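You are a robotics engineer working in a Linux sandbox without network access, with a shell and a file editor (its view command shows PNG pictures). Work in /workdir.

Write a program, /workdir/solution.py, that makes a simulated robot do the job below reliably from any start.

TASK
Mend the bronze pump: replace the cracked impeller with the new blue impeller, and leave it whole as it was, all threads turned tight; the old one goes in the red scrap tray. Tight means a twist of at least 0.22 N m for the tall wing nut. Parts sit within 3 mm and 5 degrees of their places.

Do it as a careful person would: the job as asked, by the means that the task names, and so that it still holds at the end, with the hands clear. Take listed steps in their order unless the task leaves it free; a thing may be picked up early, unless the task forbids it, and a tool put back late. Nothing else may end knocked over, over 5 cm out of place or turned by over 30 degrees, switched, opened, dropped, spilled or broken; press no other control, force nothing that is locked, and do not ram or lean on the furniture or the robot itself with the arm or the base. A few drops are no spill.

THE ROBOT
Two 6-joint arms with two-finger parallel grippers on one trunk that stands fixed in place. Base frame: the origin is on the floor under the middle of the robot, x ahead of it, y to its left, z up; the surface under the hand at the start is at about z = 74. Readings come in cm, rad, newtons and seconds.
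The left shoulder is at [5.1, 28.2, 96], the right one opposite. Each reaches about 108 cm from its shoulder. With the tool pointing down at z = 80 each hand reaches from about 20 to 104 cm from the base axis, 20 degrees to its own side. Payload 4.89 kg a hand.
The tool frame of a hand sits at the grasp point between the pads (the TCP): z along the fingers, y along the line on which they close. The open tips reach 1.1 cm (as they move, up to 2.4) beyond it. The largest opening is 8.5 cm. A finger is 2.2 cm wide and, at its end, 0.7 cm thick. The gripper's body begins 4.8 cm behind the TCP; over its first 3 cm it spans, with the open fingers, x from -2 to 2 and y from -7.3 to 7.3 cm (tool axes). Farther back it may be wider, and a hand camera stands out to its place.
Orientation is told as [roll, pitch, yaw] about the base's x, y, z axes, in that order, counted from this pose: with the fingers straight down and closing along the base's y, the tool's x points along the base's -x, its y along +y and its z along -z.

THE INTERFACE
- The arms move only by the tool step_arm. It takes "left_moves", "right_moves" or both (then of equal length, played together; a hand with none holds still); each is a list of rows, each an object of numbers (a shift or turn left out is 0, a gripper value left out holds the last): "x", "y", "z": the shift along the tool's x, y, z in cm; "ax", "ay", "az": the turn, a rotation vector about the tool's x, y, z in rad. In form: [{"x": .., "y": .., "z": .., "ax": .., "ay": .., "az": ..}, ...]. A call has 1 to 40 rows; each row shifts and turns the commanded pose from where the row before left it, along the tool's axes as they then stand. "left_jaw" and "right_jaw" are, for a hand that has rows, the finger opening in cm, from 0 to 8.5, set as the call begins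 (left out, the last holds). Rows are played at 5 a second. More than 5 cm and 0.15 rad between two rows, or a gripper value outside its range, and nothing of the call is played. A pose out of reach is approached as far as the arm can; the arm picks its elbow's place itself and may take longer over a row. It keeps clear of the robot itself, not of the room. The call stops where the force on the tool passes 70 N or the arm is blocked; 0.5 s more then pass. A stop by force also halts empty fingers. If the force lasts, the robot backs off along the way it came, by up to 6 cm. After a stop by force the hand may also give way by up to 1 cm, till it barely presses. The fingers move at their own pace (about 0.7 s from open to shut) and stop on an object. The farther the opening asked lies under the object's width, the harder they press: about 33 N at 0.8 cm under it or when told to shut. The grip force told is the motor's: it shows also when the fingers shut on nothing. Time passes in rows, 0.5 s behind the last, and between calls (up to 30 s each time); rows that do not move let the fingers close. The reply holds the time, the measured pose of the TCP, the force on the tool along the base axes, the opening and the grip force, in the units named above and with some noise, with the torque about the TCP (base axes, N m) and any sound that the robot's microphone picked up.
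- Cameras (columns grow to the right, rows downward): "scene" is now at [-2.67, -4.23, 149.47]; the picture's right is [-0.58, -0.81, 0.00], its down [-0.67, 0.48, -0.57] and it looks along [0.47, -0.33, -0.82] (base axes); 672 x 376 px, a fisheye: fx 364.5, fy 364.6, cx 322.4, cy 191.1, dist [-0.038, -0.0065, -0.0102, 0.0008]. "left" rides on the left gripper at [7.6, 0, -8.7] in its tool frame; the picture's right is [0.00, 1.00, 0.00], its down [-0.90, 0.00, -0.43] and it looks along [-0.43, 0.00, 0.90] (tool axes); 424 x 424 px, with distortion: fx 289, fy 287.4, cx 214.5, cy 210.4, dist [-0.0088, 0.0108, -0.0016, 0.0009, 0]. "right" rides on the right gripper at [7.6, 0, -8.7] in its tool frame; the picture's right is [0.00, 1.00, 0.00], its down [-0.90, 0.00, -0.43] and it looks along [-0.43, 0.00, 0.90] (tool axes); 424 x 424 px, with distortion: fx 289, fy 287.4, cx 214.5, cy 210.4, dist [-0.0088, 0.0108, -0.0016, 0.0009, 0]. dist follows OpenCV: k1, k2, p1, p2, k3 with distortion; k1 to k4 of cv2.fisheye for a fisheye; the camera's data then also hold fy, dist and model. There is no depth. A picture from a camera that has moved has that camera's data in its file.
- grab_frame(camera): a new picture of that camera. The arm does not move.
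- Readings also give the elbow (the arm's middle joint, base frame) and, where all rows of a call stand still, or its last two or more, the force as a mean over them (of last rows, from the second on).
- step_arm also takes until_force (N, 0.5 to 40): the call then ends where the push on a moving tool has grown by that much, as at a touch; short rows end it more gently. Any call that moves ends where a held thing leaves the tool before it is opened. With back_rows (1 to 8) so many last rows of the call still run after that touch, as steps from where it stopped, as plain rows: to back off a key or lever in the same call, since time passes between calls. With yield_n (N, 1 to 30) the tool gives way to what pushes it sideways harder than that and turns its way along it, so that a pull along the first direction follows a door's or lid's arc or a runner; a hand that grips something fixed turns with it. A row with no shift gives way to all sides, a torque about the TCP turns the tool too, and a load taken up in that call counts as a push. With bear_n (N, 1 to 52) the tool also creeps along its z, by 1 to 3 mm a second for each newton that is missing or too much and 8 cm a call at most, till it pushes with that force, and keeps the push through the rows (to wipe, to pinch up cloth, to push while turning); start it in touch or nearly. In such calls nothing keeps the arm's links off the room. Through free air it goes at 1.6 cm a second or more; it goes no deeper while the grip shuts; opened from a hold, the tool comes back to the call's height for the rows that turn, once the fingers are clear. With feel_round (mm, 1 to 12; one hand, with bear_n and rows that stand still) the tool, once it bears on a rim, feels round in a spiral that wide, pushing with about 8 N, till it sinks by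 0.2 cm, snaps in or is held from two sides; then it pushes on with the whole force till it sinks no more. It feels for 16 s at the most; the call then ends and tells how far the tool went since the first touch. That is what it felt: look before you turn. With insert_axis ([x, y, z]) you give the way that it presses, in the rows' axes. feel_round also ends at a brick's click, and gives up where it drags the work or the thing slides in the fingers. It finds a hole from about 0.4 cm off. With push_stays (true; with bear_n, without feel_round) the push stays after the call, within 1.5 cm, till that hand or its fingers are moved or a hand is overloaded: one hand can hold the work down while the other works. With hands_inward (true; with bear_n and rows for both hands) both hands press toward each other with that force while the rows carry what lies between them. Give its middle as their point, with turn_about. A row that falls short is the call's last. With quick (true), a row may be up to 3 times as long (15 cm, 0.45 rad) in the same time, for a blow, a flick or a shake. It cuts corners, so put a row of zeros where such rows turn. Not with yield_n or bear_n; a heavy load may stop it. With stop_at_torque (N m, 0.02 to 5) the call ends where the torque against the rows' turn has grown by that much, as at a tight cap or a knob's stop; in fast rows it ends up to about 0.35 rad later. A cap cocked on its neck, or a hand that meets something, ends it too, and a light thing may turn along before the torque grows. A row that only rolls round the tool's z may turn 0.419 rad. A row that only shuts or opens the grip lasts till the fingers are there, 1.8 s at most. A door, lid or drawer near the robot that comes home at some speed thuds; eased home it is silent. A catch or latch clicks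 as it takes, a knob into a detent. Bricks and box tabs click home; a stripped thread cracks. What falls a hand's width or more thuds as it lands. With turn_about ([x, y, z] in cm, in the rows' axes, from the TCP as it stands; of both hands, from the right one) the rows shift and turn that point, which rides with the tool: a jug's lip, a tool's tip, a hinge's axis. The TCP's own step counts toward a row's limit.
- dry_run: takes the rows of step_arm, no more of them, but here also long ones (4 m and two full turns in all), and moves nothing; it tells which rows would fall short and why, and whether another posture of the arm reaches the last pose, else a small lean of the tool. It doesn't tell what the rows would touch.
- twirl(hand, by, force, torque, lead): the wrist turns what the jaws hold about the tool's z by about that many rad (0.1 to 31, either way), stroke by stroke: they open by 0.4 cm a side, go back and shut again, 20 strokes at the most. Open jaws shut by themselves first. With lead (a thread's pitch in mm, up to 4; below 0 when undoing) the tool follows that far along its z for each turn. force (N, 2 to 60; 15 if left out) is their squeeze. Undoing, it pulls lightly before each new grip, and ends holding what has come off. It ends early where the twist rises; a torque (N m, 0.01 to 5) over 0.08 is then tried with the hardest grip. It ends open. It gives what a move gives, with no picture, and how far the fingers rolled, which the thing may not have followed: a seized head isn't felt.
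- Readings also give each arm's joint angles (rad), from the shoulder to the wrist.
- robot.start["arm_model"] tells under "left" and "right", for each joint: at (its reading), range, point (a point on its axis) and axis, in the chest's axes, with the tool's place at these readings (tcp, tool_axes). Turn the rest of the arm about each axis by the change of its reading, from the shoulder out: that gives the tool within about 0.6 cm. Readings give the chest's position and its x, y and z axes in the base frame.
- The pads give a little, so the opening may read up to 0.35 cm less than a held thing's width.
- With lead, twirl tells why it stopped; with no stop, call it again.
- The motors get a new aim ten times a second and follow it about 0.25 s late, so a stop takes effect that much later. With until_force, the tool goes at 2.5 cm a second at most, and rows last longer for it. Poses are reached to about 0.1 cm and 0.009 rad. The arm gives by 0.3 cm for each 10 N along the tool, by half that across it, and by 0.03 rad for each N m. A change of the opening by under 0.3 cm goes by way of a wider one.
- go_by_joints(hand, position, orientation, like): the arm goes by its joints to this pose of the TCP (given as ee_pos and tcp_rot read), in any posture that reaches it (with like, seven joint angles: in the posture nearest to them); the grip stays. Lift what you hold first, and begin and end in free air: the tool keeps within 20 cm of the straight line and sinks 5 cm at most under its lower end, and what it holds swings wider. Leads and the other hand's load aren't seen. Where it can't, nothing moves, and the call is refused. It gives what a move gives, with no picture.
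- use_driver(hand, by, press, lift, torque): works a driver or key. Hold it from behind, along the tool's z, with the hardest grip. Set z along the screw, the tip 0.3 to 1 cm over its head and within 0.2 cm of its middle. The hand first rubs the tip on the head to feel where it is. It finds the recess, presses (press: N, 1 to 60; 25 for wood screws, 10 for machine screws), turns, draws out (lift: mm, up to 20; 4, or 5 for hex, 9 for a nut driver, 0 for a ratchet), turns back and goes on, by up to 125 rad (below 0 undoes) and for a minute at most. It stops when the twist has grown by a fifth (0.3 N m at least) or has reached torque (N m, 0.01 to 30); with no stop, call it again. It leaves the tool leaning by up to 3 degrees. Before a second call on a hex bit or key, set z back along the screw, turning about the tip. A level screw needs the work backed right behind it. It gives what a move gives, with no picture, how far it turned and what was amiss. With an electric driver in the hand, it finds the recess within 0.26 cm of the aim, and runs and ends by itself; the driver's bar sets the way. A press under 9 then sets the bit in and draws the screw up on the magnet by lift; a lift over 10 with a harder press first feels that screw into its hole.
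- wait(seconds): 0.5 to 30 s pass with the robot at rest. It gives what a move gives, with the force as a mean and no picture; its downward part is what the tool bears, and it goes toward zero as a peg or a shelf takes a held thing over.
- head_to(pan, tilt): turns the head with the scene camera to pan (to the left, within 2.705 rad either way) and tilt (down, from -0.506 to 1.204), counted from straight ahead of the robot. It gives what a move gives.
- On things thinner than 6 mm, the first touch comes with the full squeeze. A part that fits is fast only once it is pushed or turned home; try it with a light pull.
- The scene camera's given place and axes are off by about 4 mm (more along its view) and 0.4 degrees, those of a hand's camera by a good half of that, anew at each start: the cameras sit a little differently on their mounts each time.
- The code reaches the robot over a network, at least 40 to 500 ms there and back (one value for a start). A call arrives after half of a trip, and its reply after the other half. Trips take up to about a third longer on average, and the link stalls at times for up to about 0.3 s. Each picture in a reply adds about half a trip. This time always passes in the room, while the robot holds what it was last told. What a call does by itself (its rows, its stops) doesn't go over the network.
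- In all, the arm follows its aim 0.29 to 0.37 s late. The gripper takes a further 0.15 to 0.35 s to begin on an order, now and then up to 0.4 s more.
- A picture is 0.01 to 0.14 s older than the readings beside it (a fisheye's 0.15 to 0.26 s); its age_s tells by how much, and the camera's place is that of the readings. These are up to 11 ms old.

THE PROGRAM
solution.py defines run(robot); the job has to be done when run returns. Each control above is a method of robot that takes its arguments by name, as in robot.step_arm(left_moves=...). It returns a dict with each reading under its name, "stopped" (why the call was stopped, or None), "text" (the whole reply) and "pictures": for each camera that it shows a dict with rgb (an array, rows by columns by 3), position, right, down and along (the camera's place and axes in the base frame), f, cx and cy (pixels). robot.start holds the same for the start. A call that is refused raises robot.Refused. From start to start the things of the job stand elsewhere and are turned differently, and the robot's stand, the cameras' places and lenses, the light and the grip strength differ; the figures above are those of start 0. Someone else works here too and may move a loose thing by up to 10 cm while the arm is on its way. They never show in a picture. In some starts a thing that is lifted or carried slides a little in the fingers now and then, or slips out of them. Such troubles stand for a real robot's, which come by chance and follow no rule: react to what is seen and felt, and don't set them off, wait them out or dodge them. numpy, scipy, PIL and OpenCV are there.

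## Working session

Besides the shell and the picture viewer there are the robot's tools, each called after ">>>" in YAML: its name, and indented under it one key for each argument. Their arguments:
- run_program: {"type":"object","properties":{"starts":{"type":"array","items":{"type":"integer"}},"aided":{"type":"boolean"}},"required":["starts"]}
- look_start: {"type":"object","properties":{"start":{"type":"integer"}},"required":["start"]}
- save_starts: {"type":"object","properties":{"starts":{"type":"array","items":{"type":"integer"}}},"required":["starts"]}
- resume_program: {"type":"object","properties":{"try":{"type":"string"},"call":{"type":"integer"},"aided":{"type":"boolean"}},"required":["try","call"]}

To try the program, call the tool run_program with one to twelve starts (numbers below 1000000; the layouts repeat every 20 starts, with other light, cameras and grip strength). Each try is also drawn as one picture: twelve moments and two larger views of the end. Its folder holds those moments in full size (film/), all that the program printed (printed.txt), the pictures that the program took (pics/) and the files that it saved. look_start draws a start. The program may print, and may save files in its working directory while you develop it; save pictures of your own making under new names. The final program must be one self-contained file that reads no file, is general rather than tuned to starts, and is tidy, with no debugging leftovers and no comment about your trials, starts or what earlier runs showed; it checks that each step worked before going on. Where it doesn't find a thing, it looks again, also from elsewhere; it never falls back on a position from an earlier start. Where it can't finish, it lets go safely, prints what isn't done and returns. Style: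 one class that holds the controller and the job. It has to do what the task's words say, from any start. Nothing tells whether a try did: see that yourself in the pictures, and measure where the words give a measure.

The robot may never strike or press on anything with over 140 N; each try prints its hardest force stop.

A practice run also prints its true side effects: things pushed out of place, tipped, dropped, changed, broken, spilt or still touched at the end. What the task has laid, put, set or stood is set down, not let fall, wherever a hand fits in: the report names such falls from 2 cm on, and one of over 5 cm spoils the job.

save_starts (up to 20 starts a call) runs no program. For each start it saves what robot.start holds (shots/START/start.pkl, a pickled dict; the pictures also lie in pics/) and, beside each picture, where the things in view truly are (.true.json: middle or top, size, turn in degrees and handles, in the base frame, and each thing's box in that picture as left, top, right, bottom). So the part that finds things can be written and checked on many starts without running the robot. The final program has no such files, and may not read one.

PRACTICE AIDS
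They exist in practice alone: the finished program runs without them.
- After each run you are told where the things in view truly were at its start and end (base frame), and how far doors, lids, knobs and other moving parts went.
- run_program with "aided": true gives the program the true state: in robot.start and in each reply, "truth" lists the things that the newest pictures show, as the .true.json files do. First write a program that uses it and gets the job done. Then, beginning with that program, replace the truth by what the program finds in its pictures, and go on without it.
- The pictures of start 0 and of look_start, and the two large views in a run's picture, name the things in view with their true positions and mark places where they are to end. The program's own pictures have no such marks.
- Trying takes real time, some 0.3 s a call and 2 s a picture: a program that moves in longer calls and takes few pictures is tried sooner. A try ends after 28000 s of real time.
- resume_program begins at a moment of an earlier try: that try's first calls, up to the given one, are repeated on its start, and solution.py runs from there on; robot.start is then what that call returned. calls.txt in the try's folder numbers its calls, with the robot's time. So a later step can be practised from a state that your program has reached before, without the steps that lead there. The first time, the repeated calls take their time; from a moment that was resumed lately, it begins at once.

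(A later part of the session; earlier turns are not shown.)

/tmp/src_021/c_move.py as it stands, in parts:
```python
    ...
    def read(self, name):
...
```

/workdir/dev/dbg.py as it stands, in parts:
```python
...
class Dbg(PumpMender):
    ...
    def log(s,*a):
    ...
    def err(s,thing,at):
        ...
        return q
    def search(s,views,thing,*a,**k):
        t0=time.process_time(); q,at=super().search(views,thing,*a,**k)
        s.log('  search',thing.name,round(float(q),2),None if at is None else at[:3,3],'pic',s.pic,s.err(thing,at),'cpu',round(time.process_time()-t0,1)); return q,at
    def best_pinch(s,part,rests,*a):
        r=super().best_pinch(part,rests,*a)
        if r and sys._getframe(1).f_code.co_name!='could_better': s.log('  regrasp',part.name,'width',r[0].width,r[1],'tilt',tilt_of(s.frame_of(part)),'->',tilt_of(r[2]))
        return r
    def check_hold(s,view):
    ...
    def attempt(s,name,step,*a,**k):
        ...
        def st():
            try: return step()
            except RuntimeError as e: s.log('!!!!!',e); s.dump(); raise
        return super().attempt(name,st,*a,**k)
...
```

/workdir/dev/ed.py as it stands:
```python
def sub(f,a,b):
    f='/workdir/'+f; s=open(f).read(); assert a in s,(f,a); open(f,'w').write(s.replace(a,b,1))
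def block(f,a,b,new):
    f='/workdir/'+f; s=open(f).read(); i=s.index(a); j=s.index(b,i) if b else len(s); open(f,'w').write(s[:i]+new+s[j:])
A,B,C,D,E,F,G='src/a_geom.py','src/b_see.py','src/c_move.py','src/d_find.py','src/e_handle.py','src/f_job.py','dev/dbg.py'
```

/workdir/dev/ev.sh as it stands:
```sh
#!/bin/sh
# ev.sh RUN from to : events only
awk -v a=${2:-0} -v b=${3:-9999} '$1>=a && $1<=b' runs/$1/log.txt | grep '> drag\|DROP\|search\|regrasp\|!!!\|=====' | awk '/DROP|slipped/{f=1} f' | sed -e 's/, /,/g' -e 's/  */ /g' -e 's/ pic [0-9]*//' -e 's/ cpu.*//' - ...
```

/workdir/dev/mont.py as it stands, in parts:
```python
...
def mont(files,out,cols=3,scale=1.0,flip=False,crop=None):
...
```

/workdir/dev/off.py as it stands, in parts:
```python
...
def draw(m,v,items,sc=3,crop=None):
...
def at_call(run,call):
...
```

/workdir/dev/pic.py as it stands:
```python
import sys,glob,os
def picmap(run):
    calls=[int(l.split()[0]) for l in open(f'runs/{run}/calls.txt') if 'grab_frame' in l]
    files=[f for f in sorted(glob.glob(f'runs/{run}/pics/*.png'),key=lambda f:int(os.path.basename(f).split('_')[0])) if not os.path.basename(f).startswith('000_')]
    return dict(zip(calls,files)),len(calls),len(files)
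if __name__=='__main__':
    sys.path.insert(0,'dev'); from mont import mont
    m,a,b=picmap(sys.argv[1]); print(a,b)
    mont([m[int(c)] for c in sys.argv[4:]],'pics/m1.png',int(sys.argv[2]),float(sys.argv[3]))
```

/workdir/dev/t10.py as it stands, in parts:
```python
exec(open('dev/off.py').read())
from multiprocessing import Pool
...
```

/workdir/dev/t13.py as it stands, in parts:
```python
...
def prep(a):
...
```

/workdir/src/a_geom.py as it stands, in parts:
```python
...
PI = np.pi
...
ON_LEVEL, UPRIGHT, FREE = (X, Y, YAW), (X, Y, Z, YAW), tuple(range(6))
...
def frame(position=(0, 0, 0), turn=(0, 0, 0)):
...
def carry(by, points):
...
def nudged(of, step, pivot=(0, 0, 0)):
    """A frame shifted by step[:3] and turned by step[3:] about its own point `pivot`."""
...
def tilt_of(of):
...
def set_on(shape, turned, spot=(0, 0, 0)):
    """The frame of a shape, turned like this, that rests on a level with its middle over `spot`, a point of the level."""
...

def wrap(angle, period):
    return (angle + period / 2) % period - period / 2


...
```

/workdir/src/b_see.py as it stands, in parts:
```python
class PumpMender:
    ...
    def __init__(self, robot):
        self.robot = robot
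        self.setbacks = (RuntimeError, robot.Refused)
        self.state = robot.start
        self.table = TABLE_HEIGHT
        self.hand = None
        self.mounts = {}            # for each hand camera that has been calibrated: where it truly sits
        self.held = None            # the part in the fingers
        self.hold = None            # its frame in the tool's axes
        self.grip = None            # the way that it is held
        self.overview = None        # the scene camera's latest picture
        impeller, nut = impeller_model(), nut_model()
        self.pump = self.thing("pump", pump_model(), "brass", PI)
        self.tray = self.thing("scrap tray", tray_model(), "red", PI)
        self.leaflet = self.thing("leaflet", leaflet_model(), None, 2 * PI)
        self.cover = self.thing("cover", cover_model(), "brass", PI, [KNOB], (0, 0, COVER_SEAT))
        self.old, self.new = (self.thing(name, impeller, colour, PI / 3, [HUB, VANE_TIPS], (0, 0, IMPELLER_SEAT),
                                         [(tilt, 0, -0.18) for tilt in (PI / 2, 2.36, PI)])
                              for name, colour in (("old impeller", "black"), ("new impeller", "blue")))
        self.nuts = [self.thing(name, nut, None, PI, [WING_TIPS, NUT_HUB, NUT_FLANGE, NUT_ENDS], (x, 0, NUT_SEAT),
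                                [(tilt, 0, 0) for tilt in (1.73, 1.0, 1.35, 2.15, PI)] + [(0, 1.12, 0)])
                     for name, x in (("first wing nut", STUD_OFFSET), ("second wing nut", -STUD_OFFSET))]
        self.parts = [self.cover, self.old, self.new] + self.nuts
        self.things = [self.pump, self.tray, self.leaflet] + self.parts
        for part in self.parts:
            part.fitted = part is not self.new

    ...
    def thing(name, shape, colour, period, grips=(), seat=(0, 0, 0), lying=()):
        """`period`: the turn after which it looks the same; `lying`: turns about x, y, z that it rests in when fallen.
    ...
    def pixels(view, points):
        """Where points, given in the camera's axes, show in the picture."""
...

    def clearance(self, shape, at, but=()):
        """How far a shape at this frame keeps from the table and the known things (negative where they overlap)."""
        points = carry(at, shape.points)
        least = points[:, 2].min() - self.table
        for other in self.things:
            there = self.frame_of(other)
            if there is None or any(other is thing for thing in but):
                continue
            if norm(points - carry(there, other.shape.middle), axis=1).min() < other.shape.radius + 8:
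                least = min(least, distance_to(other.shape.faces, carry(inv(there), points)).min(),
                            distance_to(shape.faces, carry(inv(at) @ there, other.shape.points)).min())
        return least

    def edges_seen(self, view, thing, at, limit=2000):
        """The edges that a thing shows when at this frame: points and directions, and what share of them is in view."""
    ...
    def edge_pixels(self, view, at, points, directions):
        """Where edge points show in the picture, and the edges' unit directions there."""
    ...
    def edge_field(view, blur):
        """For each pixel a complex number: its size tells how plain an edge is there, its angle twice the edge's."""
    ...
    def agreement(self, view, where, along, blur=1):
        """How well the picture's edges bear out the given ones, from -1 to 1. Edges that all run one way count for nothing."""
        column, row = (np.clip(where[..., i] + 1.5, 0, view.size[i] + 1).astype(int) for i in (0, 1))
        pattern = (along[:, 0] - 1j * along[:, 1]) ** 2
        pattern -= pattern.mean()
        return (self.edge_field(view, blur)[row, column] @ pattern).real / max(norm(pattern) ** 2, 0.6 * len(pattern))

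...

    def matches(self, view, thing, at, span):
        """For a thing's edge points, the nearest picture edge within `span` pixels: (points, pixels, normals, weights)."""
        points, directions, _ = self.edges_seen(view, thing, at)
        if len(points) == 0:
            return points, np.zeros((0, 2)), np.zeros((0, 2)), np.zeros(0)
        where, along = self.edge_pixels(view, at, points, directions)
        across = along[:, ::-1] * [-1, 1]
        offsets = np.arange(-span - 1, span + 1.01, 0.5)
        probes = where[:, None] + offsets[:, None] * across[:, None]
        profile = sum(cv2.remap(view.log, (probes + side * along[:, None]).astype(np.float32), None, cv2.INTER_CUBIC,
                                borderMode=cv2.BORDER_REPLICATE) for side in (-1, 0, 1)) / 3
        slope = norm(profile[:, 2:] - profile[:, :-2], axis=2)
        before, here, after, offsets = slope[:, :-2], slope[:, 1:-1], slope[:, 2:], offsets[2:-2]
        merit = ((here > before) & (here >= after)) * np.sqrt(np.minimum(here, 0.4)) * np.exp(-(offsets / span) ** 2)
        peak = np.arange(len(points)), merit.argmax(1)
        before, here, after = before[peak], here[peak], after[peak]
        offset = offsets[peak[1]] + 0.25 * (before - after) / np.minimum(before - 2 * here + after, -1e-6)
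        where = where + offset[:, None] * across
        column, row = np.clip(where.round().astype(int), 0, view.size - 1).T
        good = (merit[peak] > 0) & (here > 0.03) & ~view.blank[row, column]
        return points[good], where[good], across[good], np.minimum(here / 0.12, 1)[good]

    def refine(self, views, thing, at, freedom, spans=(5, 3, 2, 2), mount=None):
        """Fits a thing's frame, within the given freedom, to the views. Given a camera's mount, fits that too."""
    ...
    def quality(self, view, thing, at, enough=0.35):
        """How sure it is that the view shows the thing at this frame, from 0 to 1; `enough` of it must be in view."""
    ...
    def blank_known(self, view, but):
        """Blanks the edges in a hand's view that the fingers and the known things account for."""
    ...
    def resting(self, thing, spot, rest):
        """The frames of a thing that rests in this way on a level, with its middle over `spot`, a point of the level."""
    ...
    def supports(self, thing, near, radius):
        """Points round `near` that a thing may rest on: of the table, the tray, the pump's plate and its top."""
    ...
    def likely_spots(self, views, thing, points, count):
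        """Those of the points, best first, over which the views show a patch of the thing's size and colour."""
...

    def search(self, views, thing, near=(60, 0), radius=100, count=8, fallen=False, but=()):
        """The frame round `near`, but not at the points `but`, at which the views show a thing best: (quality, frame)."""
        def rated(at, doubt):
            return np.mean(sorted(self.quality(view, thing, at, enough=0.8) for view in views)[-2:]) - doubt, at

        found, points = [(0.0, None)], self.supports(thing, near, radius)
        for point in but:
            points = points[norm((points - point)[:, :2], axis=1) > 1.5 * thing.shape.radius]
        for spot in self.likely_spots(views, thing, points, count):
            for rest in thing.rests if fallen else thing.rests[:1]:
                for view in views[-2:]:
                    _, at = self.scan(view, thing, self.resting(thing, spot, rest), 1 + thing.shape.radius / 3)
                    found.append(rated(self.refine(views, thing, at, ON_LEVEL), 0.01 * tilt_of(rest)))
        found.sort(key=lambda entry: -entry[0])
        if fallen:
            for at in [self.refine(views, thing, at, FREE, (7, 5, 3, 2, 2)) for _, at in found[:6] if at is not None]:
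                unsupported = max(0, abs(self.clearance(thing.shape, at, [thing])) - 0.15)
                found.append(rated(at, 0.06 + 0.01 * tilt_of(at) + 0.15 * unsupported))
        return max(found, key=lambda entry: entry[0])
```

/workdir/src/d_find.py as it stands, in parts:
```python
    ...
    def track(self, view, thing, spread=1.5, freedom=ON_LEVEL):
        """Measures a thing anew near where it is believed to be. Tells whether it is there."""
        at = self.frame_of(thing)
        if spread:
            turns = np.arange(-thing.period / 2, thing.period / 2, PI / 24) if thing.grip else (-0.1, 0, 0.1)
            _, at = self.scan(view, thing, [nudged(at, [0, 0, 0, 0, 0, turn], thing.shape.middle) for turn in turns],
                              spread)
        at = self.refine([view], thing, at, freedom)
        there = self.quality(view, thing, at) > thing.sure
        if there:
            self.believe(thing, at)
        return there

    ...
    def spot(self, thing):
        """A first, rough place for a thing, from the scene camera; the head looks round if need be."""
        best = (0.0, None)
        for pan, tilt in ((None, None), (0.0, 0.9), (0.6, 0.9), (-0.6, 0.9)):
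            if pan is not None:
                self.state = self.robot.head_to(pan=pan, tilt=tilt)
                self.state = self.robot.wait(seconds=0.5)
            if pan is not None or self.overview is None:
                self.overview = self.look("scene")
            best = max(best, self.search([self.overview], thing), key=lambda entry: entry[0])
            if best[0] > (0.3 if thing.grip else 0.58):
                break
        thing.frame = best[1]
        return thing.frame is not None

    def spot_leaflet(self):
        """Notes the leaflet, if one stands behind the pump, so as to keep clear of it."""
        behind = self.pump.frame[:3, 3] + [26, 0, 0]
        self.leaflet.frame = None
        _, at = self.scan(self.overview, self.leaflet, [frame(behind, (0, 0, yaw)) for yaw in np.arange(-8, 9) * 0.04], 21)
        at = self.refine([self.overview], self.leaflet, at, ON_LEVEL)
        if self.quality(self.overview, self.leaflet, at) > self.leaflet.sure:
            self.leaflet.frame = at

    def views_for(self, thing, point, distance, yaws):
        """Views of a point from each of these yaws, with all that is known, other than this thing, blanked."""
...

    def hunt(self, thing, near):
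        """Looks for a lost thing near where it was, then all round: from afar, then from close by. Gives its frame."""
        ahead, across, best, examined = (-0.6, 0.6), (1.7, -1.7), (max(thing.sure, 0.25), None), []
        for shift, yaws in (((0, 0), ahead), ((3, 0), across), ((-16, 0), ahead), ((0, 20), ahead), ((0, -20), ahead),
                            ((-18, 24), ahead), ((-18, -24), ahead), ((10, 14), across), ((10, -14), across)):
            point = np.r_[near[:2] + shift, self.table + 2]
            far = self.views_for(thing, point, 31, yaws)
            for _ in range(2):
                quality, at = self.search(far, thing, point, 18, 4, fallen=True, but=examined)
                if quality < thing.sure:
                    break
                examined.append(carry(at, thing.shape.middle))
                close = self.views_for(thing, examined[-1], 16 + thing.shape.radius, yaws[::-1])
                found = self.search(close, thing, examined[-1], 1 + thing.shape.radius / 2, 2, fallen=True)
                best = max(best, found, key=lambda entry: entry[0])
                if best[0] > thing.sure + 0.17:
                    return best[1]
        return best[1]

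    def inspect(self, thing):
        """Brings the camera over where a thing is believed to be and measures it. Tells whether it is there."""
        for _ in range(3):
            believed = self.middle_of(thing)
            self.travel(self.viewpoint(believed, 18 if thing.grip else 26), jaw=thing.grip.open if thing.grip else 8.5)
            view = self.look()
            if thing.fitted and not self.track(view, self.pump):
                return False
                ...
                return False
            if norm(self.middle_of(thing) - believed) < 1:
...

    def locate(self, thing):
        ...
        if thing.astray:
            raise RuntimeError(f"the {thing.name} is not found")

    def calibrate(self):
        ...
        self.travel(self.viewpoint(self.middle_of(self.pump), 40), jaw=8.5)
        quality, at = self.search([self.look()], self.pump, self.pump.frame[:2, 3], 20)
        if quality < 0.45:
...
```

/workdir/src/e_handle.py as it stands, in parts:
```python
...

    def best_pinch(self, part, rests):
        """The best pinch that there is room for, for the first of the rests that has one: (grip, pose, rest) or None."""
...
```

View /workdir/pics/m1.png

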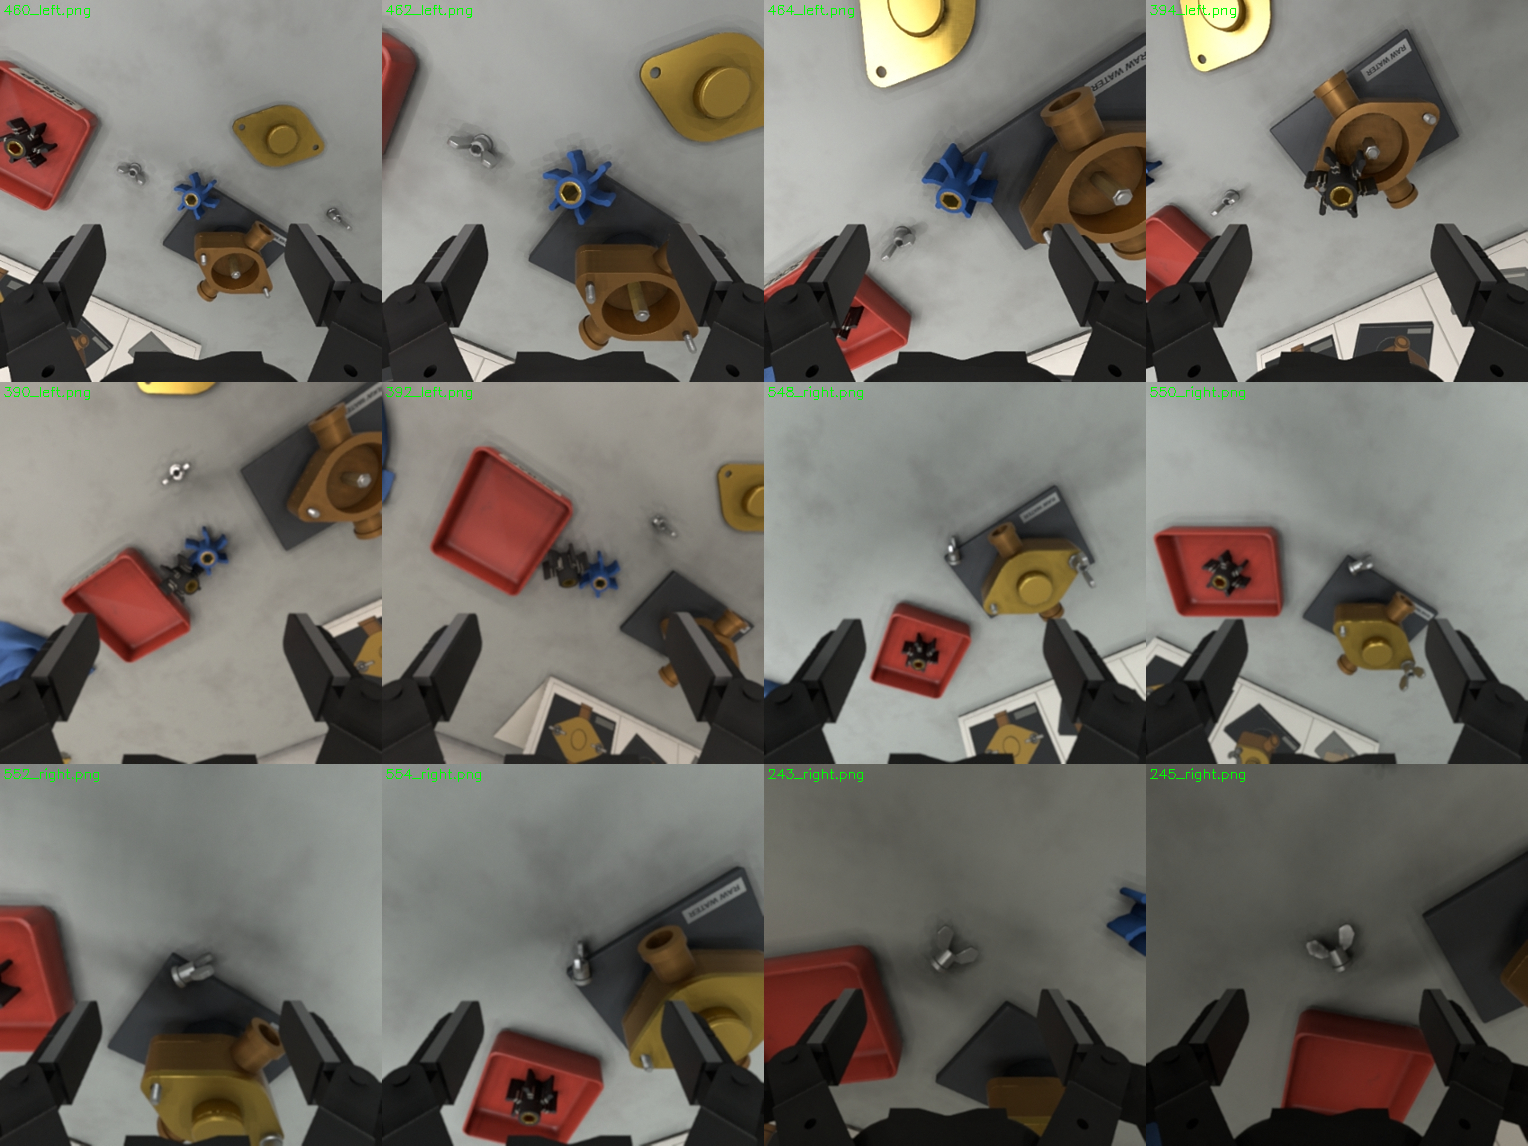

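```bash
cd /workdir && grep -h -A7 '> drag' runs/022_*/log.txt | grep -c '> drag'; for s in 5 6 12 14 3 9 21; do dev/ev.sh 022_start$s | grep -B2 -A2 '> drag' | sed 's/ err [^ ]* yaw [^ ]*//' | cut -c1-110; done; cat > dev/t17.py <<'E'
exec(open('dev/off.py').read())
ims=[]
def both(m,v,th,at):
    P,D,_=m.edges_seen(v,th,at); w,al=m.edge_pixels(v,at,P,D); c,r=(np.clip(w[...,i]+1.5,0,v.size[i]+1).astype(int) for i in (0,1))
    return round(float((m.edge_field(v,1)[r,c]@(al[:,0]-1j*al[:,1])**2).real/len(al)),2),round(float(m.quality(v,th,at)),2)
m,v=at_call('022_start9',464); th=m.nuts[1]; b=th.frame.copy()
for dy in (0,PI/2):
    at=m.refine([v],th,nudged(b,[0,0,0,0,0,dy]),ON_LEVEL); print(dy,both(m,v,th,at),at[:3,3].round(2)); ims.append(draw(m,v,[(th,at)],4,40))
ims.append(cv2.resize(v.lens['rgb'][170:250,175:255,::-1],None,fx=4,fy=4))
m,v=at_call('022_start12',202); v2=at_call('022_start12',204)[1]; th=m.nuts[1]; th.frame=None; th.fitted=False
at=set_on(th.shape,frame(turn=(0,0,np.radians(81)+PI))@th.rests[1],np.array([55,-4.8,m.table]))
if at[0,3]<55: at=set_on(th.shape,frame(turn=(0,0,np.radians(81)))@th.rests[1],np.array([55,-4.8,m.table]))
for fr in (ON_LEVEL,FREE):
    a=m.refine([v,v2],th,at,fr,(7,5,3,2,2)); print(a[:3,3].round(2),tilt_of(a),both(m,v,th,a),both(m,v2,th,a)); ims+=[draw(m,x,[(th,a)],4,40) for x in (v,v2)]
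mont(ims,'pics/m1.png',4,1.0)
E
python3 dev/t17.py
```

```text
5
 147 487.2 search second nut 0.36 [68.634,-4.804,74.782] tilt 54.3/55 true [69.0,-3.8,75.5] -4.0
 147 487.2 DROP forced drag
 147 487.2 > drag second nut
 155 531.8 search second nut 0.32 [68.499,-5.048,74.82] tilt 77.3/76 true [68.9,-3.8,75.1] -15.0
 159 569.5 search second nut 0.47 [68.545,-5.087,74.82] tilt 77.3/76 true [68.9,-3.8,75.1] -15.0
--
 695 3292.4 search second nut 0.09 [74.406,1.032,75.62] tilt 77.3/90 true [65.9,-1.7,75.8] -119.0
 695 3292.4 search second nut 0.11 [80.495,-36.983,74.882] tilt 99.1/90 true [65.9,-1.7,75.8] -119.0
 695 3292.4 > drag second nut
 704 3347.8 search second nut 0.28 [67.095,4.992,75.62] tilt 77.3/90 true [65.9,-1.7,75.8] -119.0
 708 3376.6 search second nut 0.18 [67.63,7.822,74.839] tilt 0.0/0 true [71.7,8.6,82.5] -7.0
0 (0.29, 0.29) [62.54 -8.82 74.04]
1.5707963267948966 (0.1, 0.28) [62.56 -8.85 74.04]
[56.4  -4.9  74.89] 1.73 (0.36, 0.37) (0.54, 0.54)
[56.35 -4.88 75.35] 1.9348100551140217 (0.47, 0.46) (0.69, 0.69)
```

View /workdir/pics/m1.png

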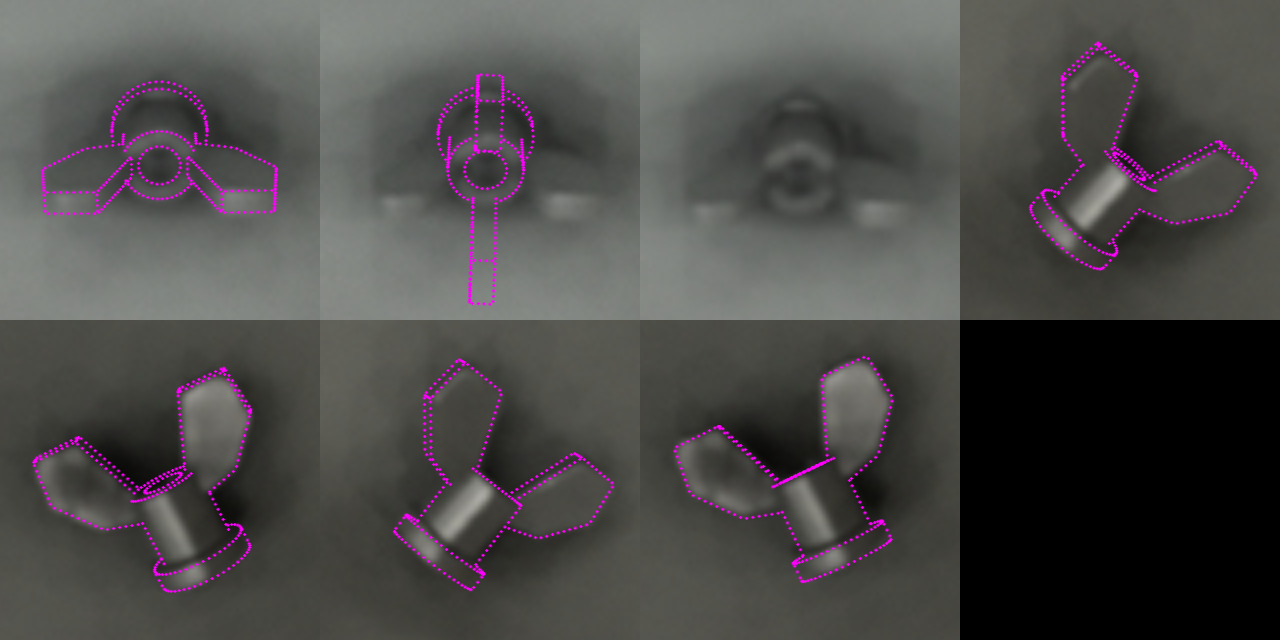

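```bash
cd /workdir && cp -r src /tmp/src_022 && python3 - <<'E'
exec(open('/workdir/dev/ed.py').read())
block(B,'''        """How well the picture's edges bear''',"    def matches(",'''        """How well the picture's edges bear out the given ones, from -1 to 1. One straight edge alone doesn't do."""
        column, row = (np.clip(where[..., i] + 1.5, 0, view.size[i] + 1).astype(int) for i in (0, 1))
        field, pattern = self.edge_field(view, blur)[row, column], (along[:, 0] - 1j * along[:, 1]) ** 2
        varied = pattern - pattern.mean()
        return np.minimum((field @ pattern).real / len(pattern),
                          (field @ varied).real / max(norm(varied) ** 2, 0.6 * len(pattern)))

    def scan(self, view, thing, starts, spread, ways=np.eye(3)[:2], coarseness=1):
        """The frames `starts`, each shifted along these ways to where it matches best: (score, frame), best first."""
        pixel = norm(carry(starts[0], thing.shape.middle) - view.frame[:3, 3]) / view.lens["f"]
        step = coarseness * max(min(thing.shape.radius / 16, 0.7), 1.2 * pixel)
        line = step * np.arange(-round(spread / step), round(spread / step) + 1)
        shifts = np.array(list(product(line, repeat=len(ways)))) @ ways
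        found = [(-1.0, starts[0])]
        for at in starts:
            points, directions, share = self.edges_seen(view, thing, at, limit=260)
            if len(points) >= 20:
                _, along = self.edge_pixels(view, at, points, directions)
                moved = carry(inv(view.frame) @ at, points) + (shifts @ view.frame[:3, :3])[:, None]
                scores = self.agreement(view, self.pixels(view, moved.astype(np.float32)), along, round(step / pixel))
                found.append((scores.max() * min(1, share / 0.7), frame(shifts[scores.argmax()]) @ at))
        return ranked(found)

''')
block(B,"    def clearance(","        for other in self.things:",'''    def clearance(self, shape, at, but=(), table=True):
        """How far a shape at this frame keeps from the known things and the table (negative where they overlap)."""
        points = carry(at, shape.points)
        least = points[:, 2].min() - self.table if table else np.inf
''')
block(B,"    def search(",None,'''    def rating(self, views, thing, at):
        """The quality of a fit in the two views that show it best; a thing is more likely to stand than to lie."""
        return np.mean(sorted(self.quality(view, thing, at, enough=0.8) for view in views)[-2:]) - 0.01 * tilt_of(at)

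    def search(self, views, thing, near=(60, 0), radius=100, count=8, fallen=False):
        """For each likely spot round `near`, how the thing would best rest there: (rating, frame), best first."""
        found = [(0.0, None)]
        for spot in self.likely_spots(views, thing, self.supports(thing, near, radius), count):
            fits = [self.scan(view, thing, self.resting(thing, spot, rest), 1 + thing.shape.radius / 3)[0][1]
                    for rest in (thing.rests if fallen else thing.rests[:1]) for view in views]
            fits = [self.refine(views, thing, at, ON_LEVEL) for at in fits]
            found.append(ranked((self.rating(views, thing, at), at) for at in fits)[0])
        return ranked(found)

    def fit_askew(self, views, thing, point):
        """The best fit to two views of a thing that leans on something near this point, turned any way at all."""
        starts = [frame(point) @ turned @ frame(-thing.shape.middle) for turned in all_turns(thing.period)]
        found = []
        for view, other in (views, views[::-1]):
            for _, at in self.scan(view, thing, starts, 1 + thing.shape.radius / 2, view.frame[:3, :2].T, 2)[:8]:
                sight = carry(at, thing.shape.middle) - view.frame[:3, 3]
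                _, at = self.scan(other, thing, [at], 4, [sight / norm(sight)], 2)[0]
                at = self.refine(views, thing, at, FREE, (9, 7, 5, 3, 2, 2))
                misfit = max(abs(self.clearance(thing.shape, at, [thing])) - 0.15, 0)
                alone = self.clearance(thing.shape, at, [thing], table=False) > 0.4
                found.append((self.rating(views, thing, at) - 0.05 - 0.15 * misfit - 0.1 * alone, at))
        return ranked(found)[0]
''')
sub(B,"[(tilt, 0, 0) for tilt in (1.73, 1.0, 1.35, 2.15, PI)] + [(0, 1.12, 0)]","[(1.73, 0, 0), (0, 1.12, 0), (PI, 0, 0)]")
sub(B,"(RuntimeError, robot.Refused)","(RuntimeError, LookupError, robot.Refused)")
sub(A,"def wrap(",'''def all_turns(period):
    """Frames that are turned every way, about 0.35 rad apart, for a thing that looks the same after this turn."""
    return [frame(turn=Rotation.from_euler("ZXZ", (yaw, tilt, spin)).as_rotvec())
            for tilt in np.arange(0.25, PI, 0.34) for spin in np.arange(0, period - 0.01, PI / 9)
            for yaw in np.linspace(0, 2 * PI, int(18 * np.sin(tilt)) + 2)[:-1]]


def ranked(options):
    """Tuples that begin with a score, the highest first."""
    return sorted(options, key=lambda option: -option[0])


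def wrap(''')
sub(D,"""for turn in turns],
                              spread)""","""for turn in turns],
                              spread)[0]""")
sub(D,"best = max(best, self.search([self.overview], thing), key=lambda entry: entry[0])","best = ranked([best] + self.search([self.overview], thing))[0]")
sub(D,"np.arange(-8, 9) * 0.04], 21)","np.arange(-8, 9) * 0.04], 21)[0]")
sub(D,"self.pump.frame[:2, 3], 20)","self.pump.frame[:2, 3], 20)[0]")
block(D,"    def hunt(","    def inspect(",'''    def examine(self, views, thing, point):
        """How two close views show a thing to lie near this point: (rating, frame)."""
        rating, at = self.search(views, thing, point, 1 + thing.shape.radius / 2, 2, fallen=True)[0]
        if rating > thing.sure + 0.2 and self.clearance(thing.shape, at, [thing], table=False) > 0.4:
            return rating, at
        point = point if at is None else carry(at, thing.shape.middle)
        return ranked([(rating, at), self.fit_askew(views, thing, point)])[0]

    def hunt(self, thing, near):
        """Looks for a lost thing near where it was, then all round: from afar, then from close by. Gives its frame."""
        ahead, across = (-0.6, 0.6), (1.7, -1.7)
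        best, examined = (max(thing.sure, 0.26), None), {ahead: [], across: []}
        for shift, yaws in (((0, 0), ahead), ((3, 0), across), ((-16, 0), ahead), ((0, 20), ahead), ((0, -20), ahead),
                            ((-18, 24), ahead), ((-18, -24), ahead), ((10, 14), across), ((10, -14), across)):
            outlook = np.r_[near[:2] + shift, self.table + 2]
            for rating, at in self.search(self.views_for(thing, outlook, 31, yaws), thing, outlook, 18, 4, True)[:3]:
                point = carry(at, thing.shape.middle) if rating > 0.1 else None
                if point is None or any(norm(point - other) < thing.shape.radius for other in examined[yaws]):
                    continue
                examined[yaws].append(point)
                views = self.views_for(thing, point, 16 + thing.shape.radius, yaws[::-1])
                best = ranked([best, self.examine(views, thing, point)])[0]
                if best[0] > max(thing.sure + 0.1, 0.3):
                    return best[1]
        return best[1]

''')
sub(D,'raise RuntimeError(f"the {thing.name} is not found")','raise LookupError(f"the {thing.name} is not found")')
block(G,"    def search(","    def best_pinch",'''    def search(s,views,thing,*a,**k):
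        t0=time.process_time(); r=super().search(views,thing,*a,**k); q,at=r[0]
        s.log('  search',thing.name,round(float(q),2),None if at is None else at[:3,3],'pic',s.pic,s.err(thing,at),'cpu',round(time.process_time()-t0,1)); return r
    def fit_askew(s,views,thing,*a,**k):
        t0=time.process_time(); q,at=super().fit_askew(views,thing,*a,**k)
        s.log('  askew',thing.name,round(float(q),2),at[:3,3],'pic',s.pic,s.err(thing,at),'cpu',round(time.process_time()-t0,1)); return q,at
''')
sub(G,"except RuntimeError as e","except (RuntimeError,LookupError) as e")
E
sed -i "s/grep '> drag/grep 'askew\\\\|> drag/" dev/ev.sh
cat > dev/t18.py <<'E'
exec(open("dev/t13.py").read().rsplit("if __name__",1)[0])
N1,N2,OLD,NEW='first wing nut','second wing nut','old impeller','new impeller'
J=[('022_start21',[407,409],NEW,0,[57.6,5.6,76.6],22),('022_start21',[403,405],NEW,0,[57.6,5.6,76.6],22),('022_start9',[495,497],N2,0,[65.9,-1.7,75.8],90),('022_start9',[491,493],N2,0,[65.9,-1.7,75.8],90),
('022_start30',[340,342],OLD,0,[67.7,-5.1,76.8],32),('022_start12',[202,204],N2,0,[55,-4.8,74.6],99),('022_start21',[341,343],OLD,0,[62.2,10.8,82.4],0),
('021_start14',[149,151],N2,0,[61.1,11.1,75.4],58),('021_start3',[66,68],N1,0,[65.4,13,74.9],86),('021_start12',[68,70],N1,0,[62.4,17.6,74.9],87),('021_start9',[190,192],N2,0,[0,0,0],0),('021_start5',[230,232],N2,0,[0,0,0],0),('021_start5',[178,180],N2,0,[0,0,0],0)]
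def three(a):
    run,calls,name,q0,truth,tilt=a
    m,th,views,near,far=prep(a); t0=time.process_time()
    for v in views:
        for o in (m.tray,m.new):
            if not o.fitted and o is not th: m.track(v,o)
        m.blank_known(v,th)
    f=lambda q,at:f'{q:.2f} err {norm(carry(at,th.shape.middle)-truth):.1f} tilt {np.degrees(tilt_of(at)):.0f}' if at is not None else '-'
    x=''
    if far:
        r=m.search(views,th,near,18,4,True); x=' far: '+' | '.join(f(*e) for e in r[:3]); near=min((carry(e[1],th.shape.middle) for e in r[:3] if e[1] is not None),key=lambda p:norm(p-truth))
    else: near[2]=truth[2] or 76
    return f"{run} {calls[1]} true tilt {tilt}: {f(*m.examine(views,th,near))}{x} cpu {time.process_time()-t0:.0f}"
with Pool(2) as p:
    for s in p.imap(three,J): print(s,flush=True)
E
OMP_NUM_THREADS=1 OPENBLAS_NUM_THREADS=1 timeout 570 python3 dev/t18.py
```

```text
022_start21 409 true tilt 22: 0.72 err 0.1 tilt 21 cpu 10
022_start21 405 true tilt 22: 0.61 err 0.1 tilt 22 far: 0.22 err 0.7 tilt 0 | 0.12 err 1.1 tilt 135 | 0.11 err 2.4 tilt 90 cpu 15
022_start9 497 true tilt 90: 0.20 err 1.0 tilt 64 cpu 19
022_start9 493 true tilt 90: 0.16 err 1.9 tilt 99 far: 0.17 err 1.8 tilt 99 | - | 0.00 err 21.5 tilt 0 cpu 27
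022_start30 342 true tilt 32: 0.32 err 0.2 tilt 35 far: 0.14 err 2.7 tilt 90 | 0.13 err 13.0 tilt 90 | 0.13 err 13.0 tilt 90 cpu 18
022_start12 204 true tilt 99: 0.44 err 0.1 tilt 99 cpu 5
022_start21 343 true tilt 0: 0.49 err 0.1 tilt 0 far: 0.49 err 0.1 tilt 0 | 0.16 err 9.0 tilt 90 | 0.16 err 6.2 tilt 90 cpu 18
021_start14 151 true tilt 58: 0.40 err 0.1 tilt 58 cpu 18
021_start3 68 true tilt 86: 0.40 err 0.1 tilt 85 cpu 18
021_start12 70 true tilt 87: 0.46 err 0.1 tilt 87 cpu 17
021_start9 192 true tilt 0: 0.20 err 101.2 tilt 99 cpu 17
021_start5 232 true tilt 0: 0.23 err 93.7 tilt 85 cpu 22
021_start5 180 true tilt 0: 0.20 err 93.9 tilt 64 cpu 19
```

```bash
cd /workdir && cat > dev/t19.py <<'E'
exec(open("dev/t13.py").read().rsplit("if __name__",1)[0])
a=('022_start9',[495,497],'second wing nut',0,[65.9,-1.7,75.8],90)
m,th,views,near,far=prep(a)
for v in views: m.blank_known(v,th)
print(m.table,m.pump.frame[:3,3],m.nuts[0].fitted,m.cover.fitted)
starts=[frame(a[4])@t@frame(-th.shape.middle) for t in all_turns(PI) if abs(tilt_of(t)-1.6)<0.4]
r=ranked((sum(m.scan(v,th,[s],0.3,v.frame[:3,:2].T,2)[0][0] for v in views),s) for s in starts)[:10]
out=[]
for q,s in r:
    at=m.refine(views,th,s,FREE,(7,5,3,2,2)); out.append((m.rating(views,th,at),at)); print(round(q,2),round(out[-1][0],2),[round(float(m.quality(v,th,at,.8)),2) for v in views],carry(at,th.shape.middle).round(1),round(np.degrees(tilt_of(at))),round(m.clearance(th.shape,at,[th]),2))
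at=ranked(out)[0][1]
ims=[draw(m,v,[(th,at)],4,45) for v in views]
for v in views:
    c=m.pixels(v,carry(inv(v.frame),np.array(a[4]))).astype(int); im=v.lens['rgb'][:,:,::-1].copy(); ims.append(cv2.resize(im[c[1]-45:c[1]+45,c[0]-45:c[0]+45],None,fx=4,fy=4))
mont(ims,'pics/m1.png',4,1.0)
E
OMP_NUM_THREADS=1 OPENBLAS_NUM_THREADS=1 python3 dev/t19.py
```

```text
74.03912771532745 [71.64079368  4.11007525 74.03912772] True True
0.32 0.13 [0.11, 0.18] [65.8 -1.6 76.1] 73 0.06
0.3 0.13 [0.14, 0.15] [65.8 -1.6 75.9] 85 0.13
0.3 0.19 [0.27, 0.15] [65.9 -1.7 75.7] 90 0.02
0.29 0.09 [0.08, 0.13] [65.9 -1.8 76. ] 69 -0.04
0.28 0.05 [0.07, 0.06] [65.9 -1.6 75.8] 73 -0.13
0.26 0.18 [0.25, 0.15] [66.  -1.7 75.7] 114 -0.39
0.26 0.09 [0.04, 0.17] [65.8 -1.7 76. ] 80 0.17
0.26 0.14 [0.16, 0.14] [65.9 -1.7 75.8] 98 -0.12
0.26 0.1 [0.05, 0.17] [65.7 -1.8 76. ] 76 0.11
0.25 0.15 [0.18, 0.14] [65.9 -1.6 75.8] 99 -0.16
```

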